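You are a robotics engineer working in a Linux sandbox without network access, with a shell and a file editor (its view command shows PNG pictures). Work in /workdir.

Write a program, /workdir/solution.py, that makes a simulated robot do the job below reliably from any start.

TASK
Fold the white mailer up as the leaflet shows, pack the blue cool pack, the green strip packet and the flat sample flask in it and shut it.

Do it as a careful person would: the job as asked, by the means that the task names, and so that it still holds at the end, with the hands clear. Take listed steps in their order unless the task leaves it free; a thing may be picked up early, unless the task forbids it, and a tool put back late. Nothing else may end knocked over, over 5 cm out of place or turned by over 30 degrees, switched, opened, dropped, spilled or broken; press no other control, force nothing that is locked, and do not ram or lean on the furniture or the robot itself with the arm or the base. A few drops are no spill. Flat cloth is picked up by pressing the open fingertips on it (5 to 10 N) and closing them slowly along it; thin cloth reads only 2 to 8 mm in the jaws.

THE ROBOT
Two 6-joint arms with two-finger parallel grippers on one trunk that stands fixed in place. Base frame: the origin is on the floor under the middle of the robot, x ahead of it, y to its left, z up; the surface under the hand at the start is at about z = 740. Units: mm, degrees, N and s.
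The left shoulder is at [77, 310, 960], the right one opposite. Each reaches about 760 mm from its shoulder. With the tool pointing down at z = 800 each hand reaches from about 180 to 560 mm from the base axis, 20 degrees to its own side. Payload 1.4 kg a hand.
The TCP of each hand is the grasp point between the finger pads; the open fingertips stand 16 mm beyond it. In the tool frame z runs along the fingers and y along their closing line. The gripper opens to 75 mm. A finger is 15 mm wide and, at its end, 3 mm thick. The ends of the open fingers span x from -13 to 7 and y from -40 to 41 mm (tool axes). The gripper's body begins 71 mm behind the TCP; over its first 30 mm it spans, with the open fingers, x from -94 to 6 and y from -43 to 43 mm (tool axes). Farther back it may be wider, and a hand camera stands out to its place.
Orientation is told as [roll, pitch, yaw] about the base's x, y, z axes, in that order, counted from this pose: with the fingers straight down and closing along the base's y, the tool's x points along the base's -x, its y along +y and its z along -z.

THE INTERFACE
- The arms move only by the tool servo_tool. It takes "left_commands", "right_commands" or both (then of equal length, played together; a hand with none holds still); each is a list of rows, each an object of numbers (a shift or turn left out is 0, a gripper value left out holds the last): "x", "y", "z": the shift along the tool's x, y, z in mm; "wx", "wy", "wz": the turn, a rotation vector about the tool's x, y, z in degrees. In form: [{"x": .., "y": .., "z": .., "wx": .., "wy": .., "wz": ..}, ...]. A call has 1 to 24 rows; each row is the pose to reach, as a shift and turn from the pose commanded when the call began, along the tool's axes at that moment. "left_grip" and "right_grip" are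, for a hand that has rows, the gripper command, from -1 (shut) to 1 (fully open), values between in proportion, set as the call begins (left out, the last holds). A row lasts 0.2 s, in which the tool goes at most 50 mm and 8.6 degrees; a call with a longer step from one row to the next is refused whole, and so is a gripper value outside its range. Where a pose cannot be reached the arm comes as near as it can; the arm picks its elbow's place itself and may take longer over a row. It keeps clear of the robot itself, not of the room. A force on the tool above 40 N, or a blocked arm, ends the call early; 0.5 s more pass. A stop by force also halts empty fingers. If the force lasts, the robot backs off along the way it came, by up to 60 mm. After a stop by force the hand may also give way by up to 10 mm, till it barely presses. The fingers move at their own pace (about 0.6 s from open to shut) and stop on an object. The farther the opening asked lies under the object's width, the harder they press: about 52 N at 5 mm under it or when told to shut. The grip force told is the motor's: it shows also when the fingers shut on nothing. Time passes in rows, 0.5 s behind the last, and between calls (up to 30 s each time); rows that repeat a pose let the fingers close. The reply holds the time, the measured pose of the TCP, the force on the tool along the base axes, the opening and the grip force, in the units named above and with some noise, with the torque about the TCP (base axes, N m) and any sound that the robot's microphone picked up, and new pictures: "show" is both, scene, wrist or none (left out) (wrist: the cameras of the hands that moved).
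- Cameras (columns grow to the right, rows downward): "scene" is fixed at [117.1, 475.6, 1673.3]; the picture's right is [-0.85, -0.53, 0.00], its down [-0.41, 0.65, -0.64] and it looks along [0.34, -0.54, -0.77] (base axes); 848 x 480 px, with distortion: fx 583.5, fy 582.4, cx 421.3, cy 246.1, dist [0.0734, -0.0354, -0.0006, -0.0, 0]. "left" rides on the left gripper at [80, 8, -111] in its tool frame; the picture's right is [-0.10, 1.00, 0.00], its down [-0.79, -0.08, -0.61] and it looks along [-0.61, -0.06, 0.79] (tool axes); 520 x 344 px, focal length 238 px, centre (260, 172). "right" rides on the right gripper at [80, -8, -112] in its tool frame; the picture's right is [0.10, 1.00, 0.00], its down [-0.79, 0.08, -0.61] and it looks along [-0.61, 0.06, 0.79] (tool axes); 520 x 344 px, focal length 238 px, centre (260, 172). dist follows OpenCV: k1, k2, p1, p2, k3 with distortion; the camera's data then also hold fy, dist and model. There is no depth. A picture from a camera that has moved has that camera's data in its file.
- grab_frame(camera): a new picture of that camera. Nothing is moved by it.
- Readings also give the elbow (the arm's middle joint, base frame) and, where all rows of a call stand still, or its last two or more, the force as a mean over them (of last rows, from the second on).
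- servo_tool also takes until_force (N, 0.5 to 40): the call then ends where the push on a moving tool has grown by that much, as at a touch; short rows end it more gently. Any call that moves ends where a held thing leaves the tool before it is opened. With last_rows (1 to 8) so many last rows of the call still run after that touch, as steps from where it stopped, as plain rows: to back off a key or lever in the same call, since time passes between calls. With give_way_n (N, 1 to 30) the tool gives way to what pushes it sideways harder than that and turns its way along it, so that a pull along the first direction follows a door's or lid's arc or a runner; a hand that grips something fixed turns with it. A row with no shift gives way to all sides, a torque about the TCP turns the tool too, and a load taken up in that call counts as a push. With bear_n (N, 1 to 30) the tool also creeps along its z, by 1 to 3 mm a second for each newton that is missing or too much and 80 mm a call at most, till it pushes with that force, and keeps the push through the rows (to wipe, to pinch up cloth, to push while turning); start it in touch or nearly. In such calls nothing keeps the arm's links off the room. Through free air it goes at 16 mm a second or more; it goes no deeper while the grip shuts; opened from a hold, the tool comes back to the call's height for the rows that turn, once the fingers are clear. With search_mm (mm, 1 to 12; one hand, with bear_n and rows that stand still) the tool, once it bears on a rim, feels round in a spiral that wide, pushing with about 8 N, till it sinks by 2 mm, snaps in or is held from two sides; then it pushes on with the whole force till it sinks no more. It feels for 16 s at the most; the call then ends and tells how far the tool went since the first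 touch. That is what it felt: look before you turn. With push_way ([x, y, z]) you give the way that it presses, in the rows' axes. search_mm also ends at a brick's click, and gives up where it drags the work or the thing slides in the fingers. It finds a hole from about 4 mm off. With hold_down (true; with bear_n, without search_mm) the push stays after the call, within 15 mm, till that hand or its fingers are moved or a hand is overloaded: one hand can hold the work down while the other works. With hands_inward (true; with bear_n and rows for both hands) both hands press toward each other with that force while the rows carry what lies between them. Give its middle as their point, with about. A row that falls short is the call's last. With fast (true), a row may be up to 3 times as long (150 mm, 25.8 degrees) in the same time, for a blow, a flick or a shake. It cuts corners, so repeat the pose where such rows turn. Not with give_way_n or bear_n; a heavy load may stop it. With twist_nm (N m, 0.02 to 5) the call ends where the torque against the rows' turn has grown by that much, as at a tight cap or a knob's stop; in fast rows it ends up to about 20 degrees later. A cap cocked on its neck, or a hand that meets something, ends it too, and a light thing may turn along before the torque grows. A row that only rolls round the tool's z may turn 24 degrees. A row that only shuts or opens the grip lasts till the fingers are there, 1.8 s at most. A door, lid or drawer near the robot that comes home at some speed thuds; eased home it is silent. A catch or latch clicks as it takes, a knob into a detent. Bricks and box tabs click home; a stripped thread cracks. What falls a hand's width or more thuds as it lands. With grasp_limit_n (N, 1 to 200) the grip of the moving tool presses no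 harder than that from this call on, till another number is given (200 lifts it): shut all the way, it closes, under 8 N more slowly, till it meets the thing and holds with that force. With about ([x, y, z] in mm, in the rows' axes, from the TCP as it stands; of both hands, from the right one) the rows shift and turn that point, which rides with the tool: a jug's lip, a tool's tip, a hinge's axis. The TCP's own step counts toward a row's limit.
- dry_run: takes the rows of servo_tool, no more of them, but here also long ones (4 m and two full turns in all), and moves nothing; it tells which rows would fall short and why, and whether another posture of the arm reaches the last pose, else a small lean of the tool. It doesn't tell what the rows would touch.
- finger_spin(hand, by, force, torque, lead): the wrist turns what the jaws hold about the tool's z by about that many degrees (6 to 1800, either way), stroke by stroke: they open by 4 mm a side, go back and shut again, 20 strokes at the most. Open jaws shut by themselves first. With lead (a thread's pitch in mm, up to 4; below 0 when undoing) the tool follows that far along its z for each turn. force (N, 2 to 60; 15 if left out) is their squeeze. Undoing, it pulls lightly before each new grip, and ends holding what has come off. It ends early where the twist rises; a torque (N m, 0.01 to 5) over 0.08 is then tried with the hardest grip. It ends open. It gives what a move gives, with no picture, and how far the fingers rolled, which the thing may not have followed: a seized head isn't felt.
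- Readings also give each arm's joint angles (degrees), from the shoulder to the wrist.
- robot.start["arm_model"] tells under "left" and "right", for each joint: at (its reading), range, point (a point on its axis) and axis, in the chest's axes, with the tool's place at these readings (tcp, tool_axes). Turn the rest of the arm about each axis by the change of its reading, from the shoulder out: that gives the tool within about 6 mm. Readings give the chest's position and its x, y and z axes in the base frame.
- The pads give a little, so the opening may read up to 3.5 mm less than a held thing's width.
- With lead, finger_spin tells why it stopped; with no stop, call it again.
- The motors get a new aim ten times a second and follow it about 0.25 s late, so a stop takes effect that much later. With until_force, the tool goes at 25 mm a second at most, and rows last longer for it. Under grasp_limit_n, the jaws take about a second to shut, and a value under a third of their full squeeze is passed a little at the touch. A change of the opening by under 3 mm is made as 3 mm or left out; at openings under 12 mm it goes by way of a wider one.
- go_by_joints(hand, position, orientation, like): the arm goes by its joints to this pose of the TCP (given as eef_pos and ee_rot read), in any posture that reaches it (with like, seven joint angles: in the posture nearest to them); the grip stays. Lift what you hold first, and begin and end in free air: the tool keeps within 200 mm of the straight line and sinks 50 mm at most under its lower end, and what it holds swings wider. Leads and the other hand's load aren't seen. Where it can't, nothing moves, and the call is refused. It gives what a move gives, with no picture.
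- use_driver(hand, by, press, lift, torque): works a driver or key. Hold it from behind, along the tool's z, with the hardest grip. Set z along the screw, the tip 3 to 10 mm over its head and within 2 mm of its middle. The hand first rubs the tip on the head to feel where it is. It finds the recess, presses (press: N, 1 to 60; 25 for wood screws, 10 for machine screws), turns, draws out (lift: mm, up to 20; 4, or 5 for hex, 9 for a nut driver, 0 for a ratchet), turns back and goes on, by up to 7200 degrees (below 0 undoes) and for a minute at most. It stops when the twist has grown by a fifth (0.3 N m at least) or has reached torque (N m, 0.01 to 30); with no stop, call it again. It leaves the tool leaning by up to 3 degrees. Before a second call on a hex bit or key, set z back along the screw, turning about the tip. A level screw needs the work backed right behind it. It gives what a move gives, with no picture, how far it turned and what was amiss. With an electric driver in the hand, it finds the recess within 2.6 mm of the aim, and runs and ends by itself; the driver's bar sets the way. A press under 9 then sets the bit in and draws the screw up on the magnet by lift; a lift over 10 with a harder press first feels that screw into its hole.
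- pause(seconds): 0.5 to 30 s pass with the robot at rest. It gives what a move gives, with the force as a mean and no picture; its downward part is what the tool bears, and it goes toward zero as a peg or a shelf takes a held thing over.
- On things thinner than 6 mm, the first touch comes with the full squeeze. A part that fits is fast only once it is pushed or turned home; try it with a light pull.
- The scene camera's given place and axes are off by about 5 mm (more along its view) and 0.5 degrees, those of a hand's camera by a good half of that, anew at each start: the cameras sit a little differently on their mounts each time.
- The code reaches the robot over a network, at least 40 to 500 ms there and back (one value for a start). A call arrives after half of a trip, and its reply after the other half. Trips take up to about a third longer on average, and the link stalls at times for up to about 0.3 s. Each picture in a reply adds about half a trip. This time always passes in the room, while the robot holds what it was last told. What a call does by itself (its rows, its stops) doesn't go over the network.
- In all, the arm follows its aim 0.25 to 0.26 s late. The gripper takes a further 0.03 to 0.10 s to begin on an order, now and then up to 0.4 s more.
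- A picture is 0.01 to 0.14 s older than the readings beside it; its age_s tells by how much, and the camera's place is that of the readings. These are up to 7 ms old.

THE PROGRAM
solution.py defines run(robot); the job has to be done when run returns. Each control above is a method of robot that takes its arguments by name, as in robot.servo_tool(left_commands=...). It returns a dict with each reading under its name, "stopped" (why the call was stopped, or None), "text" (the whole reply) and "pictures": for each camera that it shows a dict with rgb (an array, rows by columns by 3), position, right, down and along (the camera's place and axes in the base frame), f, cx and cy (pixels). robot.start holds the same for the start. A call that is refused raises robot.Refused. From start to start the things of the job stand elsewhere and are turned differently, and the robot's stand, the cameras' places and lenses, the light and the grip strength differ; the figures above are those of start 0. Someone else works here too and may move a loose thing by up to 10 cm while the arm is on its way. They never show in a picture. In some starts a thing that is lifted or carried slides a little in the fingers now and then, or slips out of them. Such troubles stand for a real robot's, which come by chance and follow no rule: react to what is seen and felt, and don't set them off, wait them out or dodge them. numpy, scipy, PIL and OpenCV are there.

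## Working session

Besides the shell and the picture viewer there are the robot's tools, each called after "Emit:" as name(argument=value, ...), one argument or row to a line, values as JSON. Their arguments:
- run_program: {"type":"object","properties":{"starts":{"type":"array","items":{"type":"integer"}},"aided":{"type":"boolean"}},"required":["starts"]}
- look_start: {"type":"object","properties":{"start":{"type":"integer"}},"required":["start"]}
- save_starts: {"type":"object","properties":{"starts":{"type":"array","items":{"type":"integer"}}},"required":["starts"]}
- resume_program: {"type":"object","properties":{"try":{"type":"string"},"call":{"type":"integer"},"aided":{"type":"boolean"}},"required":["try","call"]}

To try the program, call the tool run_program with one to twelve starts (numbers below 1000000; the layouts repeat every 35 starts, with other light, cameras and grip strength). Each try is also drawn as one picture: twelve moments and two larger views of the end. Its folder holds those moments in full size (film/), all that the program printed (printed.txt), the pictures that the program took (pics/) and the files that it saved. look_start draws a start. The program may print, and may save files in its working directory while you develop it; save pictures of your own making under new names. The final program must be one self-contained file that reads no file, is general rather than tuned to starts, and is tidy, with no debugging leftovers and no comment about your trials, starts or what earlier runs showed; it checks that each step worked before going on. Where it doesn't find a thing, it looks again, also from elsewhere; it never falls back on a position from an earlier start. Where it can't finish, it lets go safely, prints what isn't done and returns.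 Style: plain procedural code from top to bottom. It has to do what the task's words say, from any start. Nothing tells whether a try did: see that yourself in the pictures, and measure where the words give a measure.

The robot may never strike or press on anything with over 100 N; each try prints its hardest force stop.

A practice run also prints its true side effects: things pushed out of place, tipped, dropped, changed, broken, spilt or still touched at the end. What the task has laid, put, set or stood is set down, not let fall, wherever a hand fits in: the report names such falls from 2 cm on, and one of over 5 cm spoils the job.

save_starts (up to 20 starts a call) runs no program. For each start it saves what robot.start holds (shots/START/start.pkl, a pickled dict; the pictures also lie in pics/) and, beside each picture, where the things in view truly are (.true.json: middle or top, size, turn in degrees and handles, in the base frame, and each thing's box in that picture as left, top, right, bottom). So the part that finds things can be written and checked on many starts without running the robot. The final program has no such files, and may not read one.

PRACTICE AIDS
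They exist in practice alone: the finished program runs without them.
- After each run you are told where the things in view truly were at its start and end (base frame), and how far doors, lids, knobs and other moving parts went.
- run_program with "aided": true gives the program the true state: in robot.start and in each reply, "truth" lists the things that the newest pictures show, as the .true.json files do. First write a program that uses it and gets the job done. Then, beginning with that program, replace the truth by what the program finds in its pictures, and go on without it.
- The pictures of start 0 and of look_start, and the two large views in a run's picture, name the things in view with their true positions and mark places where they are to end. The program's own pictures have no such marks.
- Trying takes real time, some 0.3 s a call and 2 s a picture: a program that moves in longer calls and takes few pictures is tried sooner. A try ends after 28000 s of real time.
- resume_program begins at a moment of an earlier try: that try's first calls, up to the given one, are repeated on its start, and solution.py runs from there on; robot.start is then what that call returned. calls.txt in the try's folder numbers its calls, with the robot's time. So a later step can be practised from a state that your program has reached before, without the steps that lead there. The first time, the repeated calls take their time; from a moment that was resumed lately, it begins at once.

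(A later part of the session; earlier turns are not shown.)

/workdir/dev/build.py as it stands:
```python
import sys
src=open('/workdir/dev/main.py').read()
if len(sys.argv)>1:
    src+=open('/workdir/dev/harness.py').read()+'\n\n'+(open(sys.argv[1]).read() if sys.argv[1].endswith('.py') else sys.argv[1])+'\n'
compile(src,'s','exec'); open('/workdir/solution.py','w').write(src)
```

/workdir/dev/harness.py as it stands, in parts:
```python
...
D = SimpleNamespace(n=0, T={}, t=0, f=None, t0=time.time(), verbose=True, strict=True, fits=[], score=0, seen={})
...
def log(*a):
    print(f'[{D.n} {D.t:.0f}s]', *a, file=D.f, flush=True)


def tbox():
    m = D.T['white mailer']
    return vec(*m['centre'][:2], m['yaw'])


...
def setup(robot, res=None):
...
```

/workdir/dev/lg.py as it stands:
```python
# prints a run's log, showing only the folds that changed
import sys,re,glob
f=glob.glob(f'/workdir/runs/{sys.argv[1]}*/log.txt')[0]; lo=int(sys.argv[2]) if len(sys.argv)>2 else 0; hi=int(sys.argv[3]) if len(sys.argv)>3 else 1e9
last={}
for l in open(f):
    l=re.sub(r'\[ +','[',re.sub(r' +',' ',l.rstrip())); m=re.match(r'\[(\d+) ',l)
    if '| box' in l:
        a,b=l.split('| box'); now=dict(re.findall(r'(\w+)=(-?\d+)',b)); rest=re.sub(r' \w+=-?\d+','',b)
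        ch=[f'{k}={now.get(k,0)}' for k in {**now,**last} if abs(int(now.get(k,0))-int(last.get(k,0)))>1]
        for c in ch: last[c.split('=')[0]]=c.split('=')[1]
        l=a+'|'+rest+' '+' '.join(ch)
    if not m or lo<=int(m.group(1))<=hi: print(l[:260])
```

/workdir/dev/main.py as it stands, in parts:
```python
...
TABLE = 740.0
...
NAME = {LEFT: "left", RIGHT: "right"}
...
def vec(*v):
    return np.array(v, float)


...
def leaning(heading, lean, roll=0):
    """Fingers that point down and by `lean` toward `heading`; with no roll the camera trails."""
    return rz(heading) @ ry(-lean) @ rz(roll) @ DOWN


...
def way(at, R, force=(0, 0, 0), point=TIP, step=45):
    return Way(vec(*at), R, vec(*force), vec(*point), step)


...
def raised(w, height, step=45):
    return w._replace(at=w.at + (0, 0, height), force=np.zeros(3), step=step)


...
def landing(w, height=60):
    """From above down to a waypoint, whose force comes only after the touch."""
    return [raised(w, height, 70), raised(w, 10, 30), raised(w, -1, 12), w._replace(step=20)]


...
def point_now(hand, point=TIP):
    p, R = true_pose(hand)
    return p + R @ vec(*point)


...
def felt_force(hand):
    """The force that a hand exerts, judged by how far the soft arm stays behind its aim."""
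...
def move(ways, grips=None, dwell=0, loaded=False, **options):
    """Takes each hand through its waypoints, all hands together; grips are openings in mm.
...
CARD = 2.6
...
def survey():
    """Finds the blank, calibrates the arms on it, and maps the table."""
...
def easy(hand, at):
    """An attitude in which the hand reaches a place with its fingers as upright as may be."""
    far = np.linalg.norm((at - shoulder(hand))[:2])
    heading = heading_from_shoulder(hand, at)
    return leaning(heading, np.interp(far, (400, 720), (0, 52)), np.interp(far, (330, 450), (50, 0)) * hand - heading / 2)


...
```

```bash
cd /workdir/dev && python lg.py 054_start0 419 470 | sed 's/ dtcp \[[^]]*\]//; s/stopped in row/row/; s/ real [0-9]*s//' | cut -c1-175; python - <<'E'
import glob,cv2,numpy as np,os
fs=sorted(glob.glob('/workdir/runs/054_start0/pics/*_scene.png')); print([os.path.basename(f)[:3] for f in fs])
E
ls ../runs/054_start0/film | tr '\n' ' '; ls ../runs/054_start0/fits | tr '\n' ' '
```

```text
[419 599s] R aim[45 54 197] tip[45 51 195] f[0 0 1] w2 | 424 7 -118 pack@[427 -3 751 62 0] packet@[431 2 768 -117 0] flask@[427 -16 787 -115 0] 
[420 600s] R aim[45 46 190] tip[46 41 188] f[-1 1 -6] w2 | 427 8 -118 tilt4 pack@[429 -3 755 63 4] packet@[434 2 771 -117 4] flask@[432 -17 790 -115 4] Lid=4 Tk=39
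[421 602s] R aim[45 45 179] tip[46 42 178] f[-1 1 -6] w2 | 429 9 -118 tilt7 pack@[431 -2 757 62 7] packet@[437 3 774 -117 7] flask@[435 -17 791 -116 7] Tk=69
[422 603s] R aim[45 48 169] tip[46 45 170] f[-1 1 -6] w2 | 429 10 -118 tilt9 flask@[438 -17 793 -116 9] Tk=92
[424 609s] R aim[45 32 187] tip[41 31 186] f[1 0 -1] w2 | 431 14 -118 pack@[433 3 752 63 0] packet@[437 9 768 -117 0] flask@[434 -10 787 -115 0] Tk=51 Lid=0
[425 610s] R aim[45 32 187] tip[41 30 186] f[1 0 -1] w2 | 431 14 -117 Lid=2
[426 611s] R aim[45 33 188] tip[44 34 188] f[1 -1 1] w2 | 409 10 -89 pack@[416 1 752 91 0] packet@[417 8 768 -88 0] flask@[423 -10 787 -86 0] Tk=48 Lid=0
[427 613s] R aim[45 33 188] tip[44 33 187] f[1 -1 1] w55 | 409 10 -89 
[428 615s] R aim[143 -30 231] tip[141 -31 233] f[0 0 -1] w55 | 409 10 -89 
[429 615s] STEP 22 crease the flap ok box 409 10 -89 F=90 B=90 Tk=48 lfe=90 lbe=90 lO=90 lT=85 lI=95 lW=95 rfe=90 rbe=90 rO=90 rT=84 rI=95 rW=95
[430 615s] FIT L 0.76 224 dbox [1 6 0] err [-8 -4 -1] lid=1/0.7 flap=49/47.9
[431 615s] FIT R 0.79 149 dbox [2 -1 0] err [-6 -4 -1] lid=1/0.7 flap=49/47.9
[432 619s] L aim[-92 -38 72] tip[-94 -41 67] f[0 0 -11] w0 R aim[10 59 209] tip[8 56 204] f[1 0 1] w50 | 409 10 -89 
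[433 620s] R aim[10 43 199] tip[7 43 195] f[1 0 1] w50 | 409 10 -89 Lid=4 Tk=52
[434 621s] R aim[10 30 186] tip[7 33 189] f[0 0 0] w50 | 409 10 -89 Lid=7 Tk=59
[435 622s] R aim[10 20 171] tip[8 23 175] f[0 0 -1] w50 | 409 10 -89 Lid=11 Tk=78
[436 622s] R aim[10 16 157] tip[8 17 163] f[0 0 -2] w50 | 409 10 -89 Lid=15 Tk=91
[437 624s] R aim[10 18 148] tip[8 15 156] f[-1 1 -4] w50 | 409 10 -89 Lid=17 Tk=100
[438 624s] R aim[10 20 141] tip[10 15 133] f[0 1 -2] w50 | 409 10 -89 Lid=10 Tk=123
[439 625s] R aim[10 8 130] tip[9 13 124] f[1 -1 0] w50 | 409 10 -89 
[440 627s] R aim[10 1 123] tip[10 6 119] f[1 -3 -1] w50 | 408 9 -89 Lid=16
[441 628s] R aim[10 -6 116] tip[11 -1 114] f[0 -3 -2] w50 | 408 9 -90 Lid=22
[442 629s] R aim[10 -11 108] tip[11 -7 108] f[0 -3 -3] w50 | 408 9 -90 Lid=29
[443 630s] R aim[10 -15 99] tip[11 -10 102] f[0 -3 -4] w50 | 408 9 -90 Lid=34
[444 631s] R aim[10 -17 92] tip[11 -12 94] f[0 -3 -5] w50 | 406 9 -90 pack@[412 0 751 90 0] packet@[414 7 768 -89 0] flask@[419 -11 787 -88 0] Lid=38
[445 632s] R aim[10 -19 84] tip[11 -13 90] f[-1 -3 -6] w50 | 406 9 -90 Lid=40
[446 633s] R aim[10 -20 80] tip[11 -14 85] f[-1 -3 -7] w50 | 406 9 -90 Lid=44 Tk=125
[447 634s] R aim[10 -20 80] tip[12 -15 84] f[-1 -3 -8] w50 | 406 9 -90 
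[448 637s] L aim[-58 -4 121] tip[-57 -5 122] f[0 0 0] w0 | 397 11 -90 pack@[405 2 751 90 0] packet@[407 9 768 -89 0] flask@[413 -9 787 -88 0] 
[449 638s] L aim[-58 -13 108] tip[-57 -3 117] f[1 -2 -7] w0 R aim[10 -23 82] tip[10 -15 83] f[1 -3 2] w50 | 389 11 -90 pack@[399 2 751 91 0] packet@[401 9 768 -88 0] flask@[40
[450 640s] L aim[-58 -13 108] tip[-61 -8 106] f[0 -2 -5] w0 R aim[10 -23 82] tip[10 -23 83] f[0 0 0] w50 | 380 11 -87 pack@[391 2 751 94 0] packet@[393 9 768 -86 0] flask@[400
[451 642s] R aim[25 -53 149] tip[23 -56 144] f[1 -1 2] w58 | 363 10 -78 pack@[376 2 751 102 0] packet@[377 9 768 -77 0] flask@[386 -7 787 -76 0] Lid=25 Tk=70
[452 644s] L aim[-58 -22 85] tip[-70 -28 67] f[1 -1 -6] w0 R aim[148 -30 231] tip[149 -29 230] f[0 0 0] w59 | 349 3 -73 pack@[364 -3 751 107 0] packet@[364 4 768 -72 0] flask@
[453 646s] L aim[-132 -29 230] tip[-134 -31 228] f[0 0 0] w0 | 347 2 -72 
[454 646s] STEP 23 tuck the flap in ok box 347 2 -72 F=90 B=91 Lid=18 Tk=60 lfe=90 lbe=90 lO=90 lT=85 lI=95 lW=94 rfe=90 rbe=90 rO=90 rT=84 rI=95 rW=95
[455 646s] FIT L 0.42 100 dbox [-63 -7 17] err [-7 -3 -1] lid=80/18.4 flap=100/60.2
[456 646s] FIT R 0.52 45 dbox [0 0 0] err [-7 -3 -1] lid=80/18.4 flap=100/60.2
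[457 649s] L aim[-322 46 190] tip[-323 43 192] f[0 0 -1] w0 | 347 2 -72 
[458 653s] R aim[5 -38 66] tip[6 -47 64] f[0 1 -10] w0 | 354 28 -76 pack@[367 16 752 105 0] packet@[367 22 768 -74 0] flask@[377 7 787 -72 0] Lid=30 Tk=108
[459 656s] R aim[138 -32 231] tip[137 -33 226] f[0 0 2] w0 | 354 28 -76 Lid=21 Tk=75
[460 658s] L aim[-130 50 230] tip[-131 51 228] f[0 0 0] w0 R aim[138 -32 231] tip[137 -33 226] f[0 0 2] w0 | 354 28 -76 
[461 658s] FIT R 0.44 64 dbox [21 32 -14] err [8 2 -11] lid=88/20.6 flap=92/74.9
[462 658s] FIT L 0.43 13 dbox [-6 -2 1] err [2 0 -10] lid=88/20.6 flap=92/74.9
[462 658s] FAILED <run_path>.Failed: the mailer was not seen box 354 28 -76 F=90 B=91 Lid=21 Tk=75 lfe=90 lbe=90 lO=90 lT=85 lI=95 lW=94 rfe=90 rbe=90 rO=90 rT=84 rI=95 rW=95
[464 660s] L aim[-110 2 230] tip[-110 2 229] f[0 0 0] w35 | 354 28 -76 
[465 661s] L aim[-110 2 230] tip[-110 2 229] f[0 0 0] w35 | 354 28 -76 
[466 662s] L aim[-110 2 230] tip[-110 2 229] f[0 0 0] w35 | 354 28 -76 
[467 664s] R aim[170 -17 231] tip[169 -19 226] f[0 0 2] w35 | 354 28 -76 
[468 665s] R aim[170 -17 231] tip[169 -19 226] f[0 0 2] w35 | 354 28 -76 
[469 666s] R aim[170 -17 231] tip[169 -19 226] f[0 0 2] w35 | 354 28 -76 
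[470 666s] FIT L 0.41 81 dbox [-9 -5 10] err [-7 -5 0] lid=88/20.6 flap=92/74.9
['000', '109', '121', '158', '172', '188', '197', '214', '233', '243', '266', '285', '307', '338', '374', '378', '391', '404', '418', '435', '453', '464', '489', '498', '513', '522', '529']
00_0s.png 01_37s.png 02_87s.png 03_123s.png 04_192s.png 05_267s.png 06_365s.png 07_462s.png 08_529s.png 09_597s.png 10_678s.png 11_693s.png 002_000.pkl 015_001.pkl 015_002.pkl 015_003.pkl 015_004.pkl 015_005.pkl 015_006.pkl 028_007.pkl 028_008.pkl 028_009.pkl 028_010.pkl 028_011.pkl 028_012.pkl 076_013.pkl 077_014.pkl 082_015.pkl 083_016.pkl 088_017.pkl 089_018.pkl 091_019.pkl 092_020.pkl 108_021.pkl 109_022.pkl 121_023.pkl 122_024.pkl 135_025.pkl 144_026.pkl 145_027.pkl 147_028.pkl 148_029.pkl 172_030.pkl 188_031.pkl 193_032.pkl 210_033.pkl 220_034.pkl 225_035.pkl 238_036.pkl 243_037.pkl 256_038.pkl 261_039.pkl 277_040.pkl 307_041.pkl 312_042.pkl 345_043.pkl 354_044.pkl 358_045.pkl 367_046.pkl 372_047.pkl 381_048.pkl 385_049.pkl 390_050.pkl 403_051.pkl 408_052.pkl 430_053.pkl 431_054.pkl 455_055.pkl 456_056.pkl 461_057.pkl 462_058.pkl 470_059.pkl 471_060.pkl 476_061.pkl 477_062.pkl 485_063.pkl 486_064.pkl 
```

```bash
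cd /workdir/dev
cat > xa.py <<'E'
def run(robot):
    setup(robot); D.verbose=False
    survey()
    sign=1
    for label,att,opening,press,step,ff in (('base',None,0,8,70,6),('open',None,30,8,70,6),('slow',None,0,8,15,4),('vert open',(0,0),30,8,25,4),('vert shut',(0,0),0,8,25,4),('hard',None,0,16,25,8),('light',None,0,4,25,2),
            ('outer',(20,90),0,8,25,4),('edge',(20,0),30,8,25,4),('edge shut',(20,0),0,8,25,4),('steep',(35,0),30,8,25,4)):
        b0=tbox(); lands={}; ends={}
        for h in NAME:
            at=vec(b0[0]+10,b0[1]-h*125,TABLE+CARD)
            R=easy(h,at) if att is None else leaning(0,att[0],att[1]*h)
            lands[h]=way(at,R,(0,0,-press)); ends[h]=way(at+(0,sign*80,0),R,(0,sign*ff,-press),step=step)
        move({h:landing(lands[h],30) for h in NAME},{h:opening for h in NAME})
        t0=[point_now(h) for h in NAME]; b0=tbox()
        move({h:[ends[h]] for h in NAME})
        f=[felt_force(h) for h in NAME]; t1=[point_now(h) for h in NAME]; b1=tbox()
        move({h:[raised(way(point_now(h),ends[h].R),40)] for h in NAME})
        log(label,'tips',(t1[0]-t0[0])[1].round(),(t1[1]-t0[1])[1].round(),'box',b1-b0,'f',*f)
        sign=-1 if tbox()[1]>60 else 1
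E
python build.py xa.py
```

```text
(no output)
```

Emit:
run_program(
  starts=[27],
  aided=true,
)

```text
start 27: the program crashed; ended at 60 s after 53 calls; force stops 0; side effects: none; picture: runs/055_start27/film.png
truly, at the start (base frame, mm): white mailer middle [361.0, 37.0, 741.0], turned -91.0 degrees; blue cool pack middle [421.0, 439.0, 748.0], turned 39.0 degrees; white mailer inside top [365.0, 37.0, 743.0], turned -91.0 degrees; green strip packet middle [592.0, 240.0, 748.0], turned -155.0 degrees; flat sample flask middle [461.0, -242.0, 750.0], turned 96.0 degrees; white mailer left inner wall middle [364.0, 236.0, 741.0], turned to 0.0 degrees (shut 90.0, open 0.0); white mailer right outer wall middle [359.0, -93.0, 741.0], turned to -0.0 degrees (shut 90.0, open 0.0); white mailer right front ear middle [275.0, -80.0, 741.0], turned to -0.0 degrees (shut 90.0, open 0.0); white mailer right wall top middle [359.0, -128.0, 741.0], turned to 0.0 degrees (shut 90.0, open 0.0); white mailer left wall top middle [363.0, 202.0, 741.0], turned to 0.0 degrees (shut 90.0, open 0.0); white mailer right inner wall middle [358.0, -162.0, 741.0], turned to 0.0 degrees (shut 90.0, open 0.0); white mailer left outer wall middle [363.0, 167.0, 741.0], turned to -0.0 degrees (shut 90.0, open 0.0); white mailer right back ear middle [443.0, -83.0, 741.0], turned to 0.0 degrees (shut 90.0, open 0.0); white mailer front wall middle [276.0, 38.0, 741.0], turned to 0.0 degrees (shut 90.0, open 0.0); white mailer left front ear middle [278.0, 157.0, 741.0], turned to -0.0 degrees (shut 90.0, open 0.0); white mailer left back ear middle [447.0, 155.0, 741.0], turned to 0.0 degrees (shut 90.0, open 0.0)
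truly, at the end (base frame, mm): white mailer middle [354.0, 102.0, 742.0], turned -91.0 degrees; blue cool pack middle [421.0, 439.0, 748.0], turned 39.0 degrees; white mailer inside top [358.0, 102.0, 743.0], turned -91.0 degrees; green strip packet middle [606.0, 259.0, 748.0], turned -167.0 degrees; white mailer right outer wall middle [352.0, -28.0, 742.0], turned to 0.0 degrees (shut 90.0, open 0.0); white mailer left outer wall middle [356.0, 232.0, 742.0], turned to -0.0 degrees (shut 90.0, open 0.0); white mailer right wall top middle [351.0, -63.0, 742.0], turned to 0.3 degrees (shut 90.0, open 0.0); white mailer left wall top middle [356.0, 267.0, 742.0], turned to 0.2 degrees (shut 90.0, open 0.0); white mailer left back ear middle [440.0, 219.0, 742.0], turned to 0.1 degrees (shut 90.0, open 0.0); white mailer right back ear middle [436.0, -18.0, 742.0], turned to 0.0 degrees (shut 90.0, open 0.0); white mailer right inner wall middle [351.0, -97.0, 742.0], turned to 0.3 degrees (shut 90.0, open 0.0); white mailer left inner wall middle [357.0, 301.0, 742.0], turned to 0.0 degrees (shut 90.0, open 0.0); white mailer right front ear middle [268.0, -16.0, 742.0], turned to 0.0 degrees (shut 90.0, open 0.0); white mailer left front ear middle [271.0, 222.0, 742.0], turned to 0.1 degrees (shut 90.0, open 0.0); white mailer back wall middle [439.0, 100.0, 742.0], turned to 0.0 degrees (shut 90.0, open 0.0); white mailer left lid wing middle [525.0, 209.0, 742.0], turned to 0.1 degrees (shut 90.0, open 0.0)
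truly, parts that move: white mailer left inner wall turns from 90 (shut) to 0 (open) degrees: 0 at the start, 0 to 0 on the way, 0 at the end; white mailer right outer wall turns from 90 (shut) to 0 (open) degrees: -0 at the start, -0 to -0 on the way, 0 at the end; white mailer right front ear turns from 90 (shut) to 0 (open) degrees: -0 at the start, -0 to 0.1 on the way, 0 at the end; white mailer right wall top turns from 90 (shut) to 0 (open) degrees: 0 at the start, -0.4 to 1 on the way, 0.3 at the end; white mailer left wall top turns from 90 (shut) to 0 (open) degrees: 0 at the start, 0 to 0.3 on the way, 0.2 at the end; white mailer right inner wall turns from 90 (shut) to 0 (open) degrees: 0 at the start, 0 to 0.3 on the way, 0.3 at the end; white mailer left outer wall turns from 90 (shut) to 0 (open) degrees: -0 at the start, -0 to -0 on the way, -0 at the end; white mailer right back ear turns from 90 (shut) to 0 (open) degrees: 0 at the start, 0 to 0 on the way, 0 at the end
Traceback (most recent call last):
  File "solution.py", line 1559, in run
    move({h:landing(lands[h],30) for h in NAME},{h:opening for h in NAME})
    ~~~~^^^^^^^^^^^^^^^^^^^^^^^^^^^^^^^^^^^^^^^^^^^^^^^^^^^^^^^^^^^^^^^^^^
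  File "solution.py", line 318, in move
    raise Failed(stop)
<run_path>.Failed: out of reach
```

```bash
cd /workdir/dev && grep -v FIT ../runs/055_start27/log.txt | cut -c1-200
```

```text
[34 33s] base tips 98.0 99.0 box [ 1. 90.  1.] f [ 0.1  3.  -7.6] [ 0.4  3.1 -7.8]
[37 37s] open tips -92.0 -92.0 box [  0. -71.   0.] f [ 0.1 -4.1 -7.5] [-0.9 -4.3 -8.5]
[40 42s] slow tips 80.0 77.0 box [ 1. 65. -1.] f [-0.3  4.  -7.4] [ 0.5  4.3 -8.4]
[43 46s] vert open tips -78.0 -83.0 box [ -5. -67.   0.] f [ 0.  -4.3 -7.4] [-0.4 -3.3 -7.9]
[46 50s] vert shut tips 79.0 76.0 box [ 0. 62.  0.] f [ 0.   3.9 -7.4] [ 0.2  4.6 -8.4]
[49 55s] hard tips -82.0 -79.0 box [ -1. -64.   1.] f [  0.4  -7.2 -15.4] [ -0.3  -8.  -15.2]
[52 59s] light tips 78.0 74.0 box [ 1. 52. -1.] f [-0.3  2.4 -3.8] [ 0.4  2.6 -4.7]
[53 60s] L aim[-182   13    3] tip[-186   13   33] f[  0   7 -28] w0 R aim[68 11  3] tip[62  9 32] f[  0   3 -18] w0 | box 354 102 -91  left hand out of reach, approached as far as the arm can: row 3 
```

```bash
cd /workdir; ls dev; wc -l dev/main.py dev/harness.py
```

```text
__pycache__
blank.py
build.py
calib.py
cam.py
common.py
dry.py
ed.py
ex.py
fit.py
g15.py
geo.py
harness.py
harness_old.py
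lg.py
lib.py
main.py
main_old.py
maps.py
mo.py
mont.py
off.py
old
srch.py
tr.py
xa.py
z.png
z2.png
 1386 dev/main.py
  159 dev/harness.py
 1545 total
```

```bash
cd /workdir/dev; sed -n 1,480p main.py
```

```text
"""Fold the white mailer, pack the cool pack, the strip packet and the flask in it, and shut it."""
import re
from collections import namedtuple
from types import SimpleNamespace

import cv2
import numpy as np
from scipy.spatial.transform import Rotation

TABLE = 740.0
LEFT, RIGHT = -1, 1
NAME = {LEFT: "left", RIGHT: "right"}
S = SimpleNamespace()


class Failed(Exception):
    pass


# ---------------------------------------------------------------- geometry

def vec(*v):
    return np.array(v, float)


def unit(v):
    v = np.array(v, float)
    return v / np.linalg.norm(v)


def sin(a):
    return np.sin(np.radians(a))


def cos(a):
    return np.cos(np.radians(a))


def atan(y, x):
    return np.degrees(np.arctan2(y, x))


def wrap(a):
    return (a + 180) % 360 - 180


def turn(v):
    """Rotation matrix of a rotation vector in degrees."""
    return cv2.Rodrigues(np.radians(np.array(v, float)))[0]


def turn_of(R):
    return np.degrees(Rotation.from_matrix(R).as_rotvec())


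def rx(a):
    return turn((a, 0, 0))


def ry(a):
    return turn((0, a, 0))


def rz(a):
    return turn((0, 0, a))


def attitude(along, camera):
    """Tool axes with the fingers pointing along one direction and the camera's side facing another."""
    z = unit(along)
    x = unit(vec(*camera) - z * (z @ vec(*camera)))
    return np.c_[x, np.cross(z, x), z]


def leaning(heading, lean, roll=0):
    """Fingers that point down and by `lean` toward `heading`; with no roll the camera trails."""
    return rz(heading) @ ry(-lean) @ rz(roll) @ DOWN


DOWN = np.diag([-1.0, 1.0, -1.0])

# ---------------------------------------------------------------- the arms

LOW = vec(-148, -88, 17, -88, 2, -118)
HIGH = vec(173, 118, 175, 88, 178, 118)
STIFFNESS = vec(60, 68, 60, 12, 11.3, 9)  # N m per radian
FRICTION = vec(.3, .5, .5, .4, .4, .3)  # degrees by which a joint trails its command
FLANGE = np.array([[0, 0, 1.0], [0, 1, 0], [-1, 0, 0]])
TIP = vec(0, 0, 16)
HAND_CORNERS = np.array([(x, y * s, z) for s in (1, -1) for x, y, z in (
    (104, 22, -104), (104, 22, -138), (70, 22, -104), (8, 43, -60), (8, 43, -101), (-94, 43, -50), (-94, 43, -101),
    (-44, 32, -190), (-12, 0, -190))], float)


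def shoulder(hand):
    return vec(60, -300 * hand, 960)


def chain(hand, q):
    """The tool's place and axes, and a point and the axis of each joint."""
    R = rz(hand * q[0])
    p0 = shoulder(hand)
    p1 = p0 + R @ vec(20, 0, 0)
    axes = [vec(0, 0, hand)] + [R[:, 1]] * 3
    R = R @ ry(q[1])
    p2 = p1 + R @ vec(0, 0, 264)
    R = R @ ry(q[2] - 90)
    p3 = p2 + R @ vec(245, 0, 60)
    R = R @ ry(q[3])
    p4 = p3 + R @ vec(74, 0, 0)
    axes.append(-hand * R[:, 2])
    R = R @ rz(-hand * (q[4] - 90))
    axes.append(hand * R[:, 0])
    R = R @ rx(hand * q[5])
    return p4 + R @ vec(166.3, 0, -44), R @ FLANGE, np.array([p0, p1, p2, p3, p4, p4]), np.array(axes)


def joints(hand, p, R):
    """Joint angles for a tool pose, and how many degrees they keep from their limits."""
    w = p - R @ vec(44, 0, 166.3) - shoulder(hand)
    azimuth = atan(w[1], w[0])
    M = rz(-azimuth) @ R @ FLANGE.T
    swing = np.degrees(np.arcsin(np.clip(M[1, 0], -1, 1)))
    pitch = wrap(atan(-M[2, 0], M[0, 0]) - 90) + 90
    N = (ry(pitch) @ rz(swing)).T @ M
    u, v = np.hypot(w[0], w[1]) - 20 - 74 * cos(pitch), w[2] + 74 * sin(pitch)
    span, upper, fore = np.hypot(u, v), 264, np.hypot(245, 60)
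    bend = np.degrees(np.arccos(np.clip((span ** 2 - upper ** 2 - fore ** 2) / (2 * upper * fore), -1, 1)))
    lift = atan(u, v) - atan(fore * sin(bend), upper + fore * cos(bend))
    elbow = bend + atan(60, 245)
    q = vec(hand * azimuth, lift, elbow, pitch - lift - elbow + 90, 90 - hand * swing, hand * atan(N[2, 1], N[1, 1]))
    return q, min((q - LOW).min(), (HIGH - q).min(), (upper + fore - span) / 2)


def read_pose(hand):
    R = Rotation.from_euler("xyz", S.reply[NAME[hand] + "_ee_rot"], degrees=True).as_matrix() @ DOWN
    return vec(*S.reply[NAME[hand] + "_eef_pos"]), R


def read_joints(hand):
    return joints(hand, *read_pose(hand))[0]


def joint_error(hand):
    """True minus read joint angles: the joints' offsets and the first joint's play."""
    return S.offset[hand] + vec(S.play[hand] * S.slack[hand], 0, 0, 0, 0, 0)


def true_pose(hand):
    return chain(hand, read_joints(hand) + joint_error(hand))[:2]


def width(hand):
    return S.reply[NAME[hand] + "_width"]


# A waypoint: where a point of the tool is to be, the tool's axes, the force that it is to exert,
# that point in tool axes, and the longest step of a row on the way there.
Way = namedtuple("Way", "at R force point step")


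def way(at, R, force=(0, 0, 0), point=TIP, step=45):
    return Way(vec(*at), R, vec(*force), vec(*point), step)


def box_way(at, R, force=(0, 0, 0), point=TIP, step=45):
    """The same, given in the mailer's frame."""
    M = rz(S.box[2])
    return way(from_box(at), M @ R, M @ vec(*force), point, step)


def raised(w, height, step=45):
    return w._replace(at=w.at + (0, 0, height), force=np.zeros(3), step=step)


def backed(w, by, step=45):
    return w._replace(at=w.at - w.R[:, 2] * by, force=np.zeros(3), step=step)


def shifted(w, *by):
    return w._replace(at=w.at + rz(S.box[2]) @ vec(*by), force=np.zeros(3))


def pushing(w, *force):
    return w._replace(force=rz(S.box[2]) @ vec(*force))


def landing(w, height=60):
    """From above down to a waypoint, whose force comes only after the touch."""
    return [raised(w, height, 70), raised(w, 10, 30), raised(w, -1, 12), w._replace(step=20)]


def pad_of(R, heading, opening):
    """The tip of the finger whose pad faces a heading."""
    return vec(0, -opening / 2 * np.sign(R[:, 1] @ (cos(heading), sin(heading), 0)), 16)


def from_box(at):
    return vec(S.box[0], S.box[1], TABLE) + rz(S.box[2]) @ vec(*at)


def to_box(at):
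    return rz(-S.box[2]) @ (at - vec(S.box[0], S.box[1], TABLE))


def point_now(hand, point=TIP):
    p, R = true_pose(hand)
    return p + R @ vec(*point)


def way_joints(hand, w):
    """Joint angles for a waypoint, and how well they keep from their limits and the hand from the trunk."""
    p = w.at - w.R @ w.point
    q, margin = joints(hand, p, w.R)
    corners = HAND_CORNERS @ w.R.T + p
    from_trunk = np.maximum(corners[:, 0] - 160, np.abs(corners[:, 2] - 821) - 41).min()
    return q, min(margin, from_trunk / 3)


def reachable(hand, ways, margin=3):
    return all(way_joints(hand, w)[1] > margin for w in ways)


def heading_from_shoulder(hand, at):
    return atan(at[1] - shoulder(hand)[1], at[0] - shoulder(hand)[0])


def felt_force(hand):
    """The force that a hand exerts, judged by how far the soft arm stays behind its aim."""
    w = S.aim[hand]
    points, axes = chain(hand, read_joints(hand) + joint_error(hand))[2:]
    levers = np.cross(axes, (w.at - points) / 1000)
    softness = 1000 * levers.T @ (levers / STIFFNESS[:, None])
    return w.force + np.linalg.solve(softness + np.eye(3) * .5, w.at - point_now(hand, w.point))


def between(a, b, n):
    start = a.at + a.R @ (b.point - a.point)
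    spin = turn_of(a.R.T @ b.R)
    return [Way(start + (b.at - start) * t, a.R @ turn(spin * t), a.force + (b.force - a.force) * t, b.point, b.step)
            for t in np.arange(1, n + 1) / n]


def rows_between(a, b):
    far = np.linalg.norm(b.at - a.at - a.R @ (b.point - a.point)) + 3 * np.linalg.norm(b.force - a.force)
    spin = np.linalg.norm(turn_of(a.R.T @ b.R))
    return between(a, b, max(1, int(np.ceil(max(far / b.step, spin / (15 if b.step >= 30 else 8)) - .01))))


def within_reach(hand, w):
    """The waypoint, with the fingers leant away from the shoulder as far as the arm needs to get there."""
    M = rz(heading_from_shoulder(hand, w.at))
    for lean in range(0, 31, 2):
        leant = w._replace(R=M @ ry(-lean) @ M.T @ w.R)
        q = way_joints(hand, leant)[0]
        if q[2] > 24 and q[3] < 84:
            return leant
    return w


def command_for(hand, w):
    """The pose to command so that the soft, rubbing, miscalibrated arm gets to a waypoint with its force."""
    q = way_joints(hand, within_reach(hand, w))[0]
    points, axes = chain(hand, q)[2:]
    give = np.degrees(np.cross(axes, (w.at - points) / 1000) @ w.force / STIFFNESS)
    S.drift[hand] = np.clip(S.drift[hand] + (q - S.last_joints[hand]) / .4, -1, 1)
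    S.last_joints[hand] = q
    S.slack[hand] = np.clip(-S.drift[hand][0] - give[0] / .15, -1, 1)
    return chain(hand, np.clip(q + give + FRICTION * S.drift[hand] - joint_error(hand), LOW + 1, HIGH - 1))[:2]


def servo(paths, grips, options):
    """Plays up to 24 commanded poses for each hand."""
    call = dict(options)
    for hand, path in paths.items():
        p0, R0 = S.command[hand]
        rows = []
        for p, R in path:
            if np.linalg.norm(p - S.command[hand][0]) > 48 or np.linalg.norm(turn_of(S.command[hand][1].T @ R)) > 8.4:
                call["fast"] = True
            rows.append(dict(zip(("x", "y", "z", "wx", "wy", "wz"), map(float, (*R0.T @ (p - p0), *turn_of(R0.T @ R))))))
            S.command[hand] = p, R
        call[NAME[hand] + "_commands"] = rows
        if hand in grips:
            call[NAME[hand] + "_grip"] = float(np.clip(grips[hand] / 37.5 - 1, -1, 1))
    S.reply = S.robot.servo_tool(**call)
    S.heard += S.reply["text"]
    return S.reply["stopped"] or ("out of reach" if "out of reach" in S.reply["text"] else "")


def move(ways, grips=None, dwell=0, loaded=False, **options):
    """Takes each hand through its waypoints, all hands together; grips are openings in mm.
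    Card that gives way in the jaws stops the robot as a lost load does: unless loaded, the move then goes on."""
    grips, paths = grips or {}, {}
    for hand, hand_ways in ways.items():
        paths[hand] = [S.command[hand]]
        for w in hand_ways:
            paths[hand] += [command_for(hand, row) for row in rows_between(S.aim[hand], w)]
            S.aim[hand] = w
    for hand in grips:
        paths.setdefault(hand, [S.command[hand]])
    count = max(2, max(len(path) for path in paths.values()) + dwell)
    first, stops = 1, 0
    while first < count:
        rows = range(first, min(first + 24, count))
        stop = servo({hand: [path[min(k, len(path) - 1)] for k in rows] for hand, path in paths.items()}, grips, options)
        if not stop:
            first += 24
        elif "left the tool" in stop and not loaded and stops < 4:
            stops += 1
            first = max(0, first + int(re.search(r"row (\d+)", stop + " row 1").group(1)) - 2)
            for hand in NAME:
                paths.setdefault(hand, [S.command[hand]])
                S.command[hand] = read_pose(hand)
        else:
            for hand in NAME:
                take_pose_as_aim(hand)
            raise Failed(stop)


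def take_pose_as_aim(hand):
    S.command[hand] = read_pose(hand)
    S.last_joints[hand] = read_joints(hand) + joint_error(hand)
    S.aim[hand] = way(point_now(hand), true_pose(hand)[1])


def begin(robot):
    S.robot, S.reply, S.heard = robot, robot.start, ""
    S.offset = {hand: np.zeros(6) for hand in NAME}
    S.drift = {hand: np.zeros(6) for hand in NAME}
    S.play = {hand: .3 for hand in NAME}
    S.slack = {hand: 0.0 for hand in NAME}
    S.command, S.aim, S.last_joints, S.holds, S.items = {}, {}, {}, {}, {}
    S.folds = {name: 0.0 for name in PANELS if name != "base"}
    S.tone = {hand: unit((15, 11, 7)) for hand in NAME}
    S.mount = {hand: told_mount(hand, robot.start["pictures"][NAME[hand]]) for hand in NAME}
    S.box = vec(420, 0, 0)
    S.doubt = np.diag(vec(300, 300, 180, *[1, 1, 1.5, 2.5, 2.5, 2.5, .3] * 2) ** 2)
    for hand in NAME:
        take_pose_as_aim(hand)


# ---------------------------------------------------------------- the mailer
# Its frame: the origin under the middle of the base, x to its right, y toward the lid.

CARD = 2.6
Panel = namedtuple("Panel", "parent hinge axis outline")


def mirrored(half):
    return np.array(half + [(-x, y) for x, y in half[::-1] if x], float)


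PANELS = {
    "base": Panel(None, (0, 0), (1, 0), mirrored([(98.2, 54), (98.2, -54)])),
    "front": Panel("base", (0, -54), (-1, 0), mirrored([(96, -54), (96, -117), (10, -117), (7, -110), (0, -107)])),
    "back": Panel("base", (0, 54), (1, 0), mirrored([(96, 117), (96, 54)])),
    "lid": Panel("back", (0, 117), (1, 0), mirrored([(88.4, 221.5), (88.4, 117)])),
    "flap": Panel("lid", (0, 221.5), (1, 0),
                  mirrored([(62, 277.5), (70, 276), (77, 271.5), (81.5, 265), (83, 257), (83, 221.5)])),
}
for side in NAME:
    ear = np.array([(95, 114.5), (120, 113), (144, 99), (144, 60), (141, 57), (95, 57)])
    for name, parent, x, outline in (
            ("front ear", "front", 95, ear[::-1] * (1, -1)),
            ("back ear", "back", 95, ear),
            ("outer", "base", 98.2, [(98.2, 55.3), (162, 55.3), (162, -55.3), (98.2, -55.3)]),
            ("top", ("outer", side), 161.2, [(161.2, 52), (168.2, 52), (168.2, -52), (161.2, -52)]),
            ("inner", ("top", side), 168.2, [(168.2, 51.8), (227.5, 49), (227.5, -49), (168.2, -51.8)]),
            ("wing", "lid", 87, [(87, 215.8), (140.5, 196), (140.5, 164), (132, 151), (122, 139), (110, 128.5),
                                 (98, 121.5), (87, 119)])):
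        PANELS[name, side] = Panel(parent, (side * x, 0), (0, -side), (np.array(outline) * (side, 1))[::side])


def panel_frames(folds):
    """For each panel, the turn and shift that take a point of the flat blank to its folded place."""
    frames = {"base": (np.eye(3), np.zeros(3))}
    for name, panel in PANELS.items():
        if panel.parent:
            R, p = frames[panel.parent]
            hinge, fold = vec(*panel.hinge, CARD / 2), turn(vec(*panel.axis, 0) * folds.get(name, 0))
            frames[name] = R @ fold, p + R @ (hinge - fold @ hinge)
    return frames


def on_panel(name, x, y, folds, above=0):
    R, p = panel_frames(folds)[name]
    return R @ vec(x, y, CARD / 2 + above) + p


def lineage(name):
    return [name] + lineage(PANELS[name].parent) if name else []


def rim_samples(outline, step=6):
    """Points along an outline and its direction there."""
    samples = []
    for a, b in zip(outline, np.roll(outline, -1, 0)):
        n = int(np.linalg.norm(b - a) / step + .3)
        samples += [(*(a + (b - a) * (k + .5) / n), *unit(b - a)) for k in range(n)]
    return np.array(samples)


RIMS = {name: rim_samples(panel.outline) for name, panel in PANELS.items()}
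BLANK = np.array([(x, y, 0) for rim in RIMS.values() for x, y in rim[::3, :2]])

# ---------------------------------------------------------------- pictures

# `contrast` is each pixel's distance from the table's colour, `table` marks the pixels that have that colour.
Shot = namedtuple("Shot", "hand joints slack opening f centre rgb contrast table")
FINGER_EDGE = np.array([(6, .1, 16), (6, 1.8, 16), (6.8, 5.6, -11.6), (6.8, 22.8, -51.5)])


def shot_of(hand, picture):
    rgb = cv2.GaussianBlur(picture["rgb"].astype(np.float32), (0, 0), .7)
    r, g, b = rgb.transpose(2, 0, 1)
    brown = (r > 1.45 * b) & (r > 1.12 * g) & (r < 1.75 * g) & (g > 1.1 * b) & (r > 45)
    if brown.sum() > 3000:
        S.tone[hand] = unit(np.median(rgb[brown], 0))
    contrast = np.linalg.norm(np.cross(rgb, S.tone[hand]), axis=2).astype(np.float32)
    table = (contrast < .13 * np.linalg.norm(rgb, axis=2)) & (r > 35) & (g / S.tone[hand][1] > .8 * b / S.tone[hand][2])
    return Shot(hand, read_joints(hand), S.slack[hand], width(hand), picture["f"], vec(picture["cx"], picture["cy"]),
                rgb, contrast, table)


def snap(hand):
    return shot_of(hand, S.robot.grab_frame(camera=NAME[hand])["pictures"][NAME[hand]])


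def told_mount(hand, picture):
    p, R = read_pose(hand)
    u, _, v = np.linalg.svd(np.c_[picture["right"], picture["down"], picture["along"]])
    return R.T @ (picture["position"] - p), R.T @ u @ v


def shot_chain(shot):
    play = vec(S.play[shot.hand] * shot.slack, 0, 0, 0, 0, 0)
    return chain(shot.hand, shot.joints + S.offset[shot.hand] + play)


def camera_of(shot):
    p, R = shot_chain(shot)[:2]
    place, axes = S.mount[shot.hand]
    return p + R @ place, R @ axes


def project(shot, camera, points):
    seen = (points - camera[0]) @ camera[1]
    return shot.centre + shot.f * seen[..., :2] / np.maximum(seen[..., 2:], 5)


def sample(image, uv):
    return cv2.remap(image, uv[..., 0].astype(np.float32), uv[..., 1].astype(np.float32), cv2.INTER_LINEAR)


def robust_step(J, misses, scale, information, so_far):
    """A Gauss-Newton step that discounts outliers, and the information that the measurements add."""
    step = np.zeros(J.shape[1])
    for _ in range(6):
        weights = 1 / (1 + ((misses - J @ step) / scale) ** 2) ** 2
        gained = J.T @ (J * weights[:, None])
        step = np.linalg.solve(gained + information, J.T @ (weights * misses) - information @ so_far)
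    return step, gained


def find_mount(shot):
    """Corrects the camera's place on the hand from the outline of the open fingers against the white card."""
    grey = shot.rgb.mean(2)
    place, axes = S.mount[shot.hand]
    edge = FINGER_EDGE + (0, shot.opening / 2, 0)
    stretches = [(a * (1, s, 1), b * (1, s, 1), s, n)
                 for s in (1, -1) for a, b, n in zip(edge, edge[1:], (6, 12, 16))]
    points = np.array([a + (b - a) * (k + 2) / (n + 3) for a, b, s, n in stretches for k in range(n)])
    along = np.array([unit(b - a) * s for a, b, s, n in stretches for k in range(n)])
    tips = np.array([(6, s * (shot.opening / 2 + .9), 16) for s in (1, -1)])
    found = []
    for u, v in project(shot, (place, axes), tips).astype(int):
        patch = grey[v - 14:v + 22, u - 14:u + 15]
        labels = cv2.connectedComponents((patch < np.percentile(patch, (10, 90)).mean()).astype(np.uint8))[1]
        if np.percentile(patch[0], 20) < 2 * np.percentile(patch, 5) or not labels[-1].any():
```

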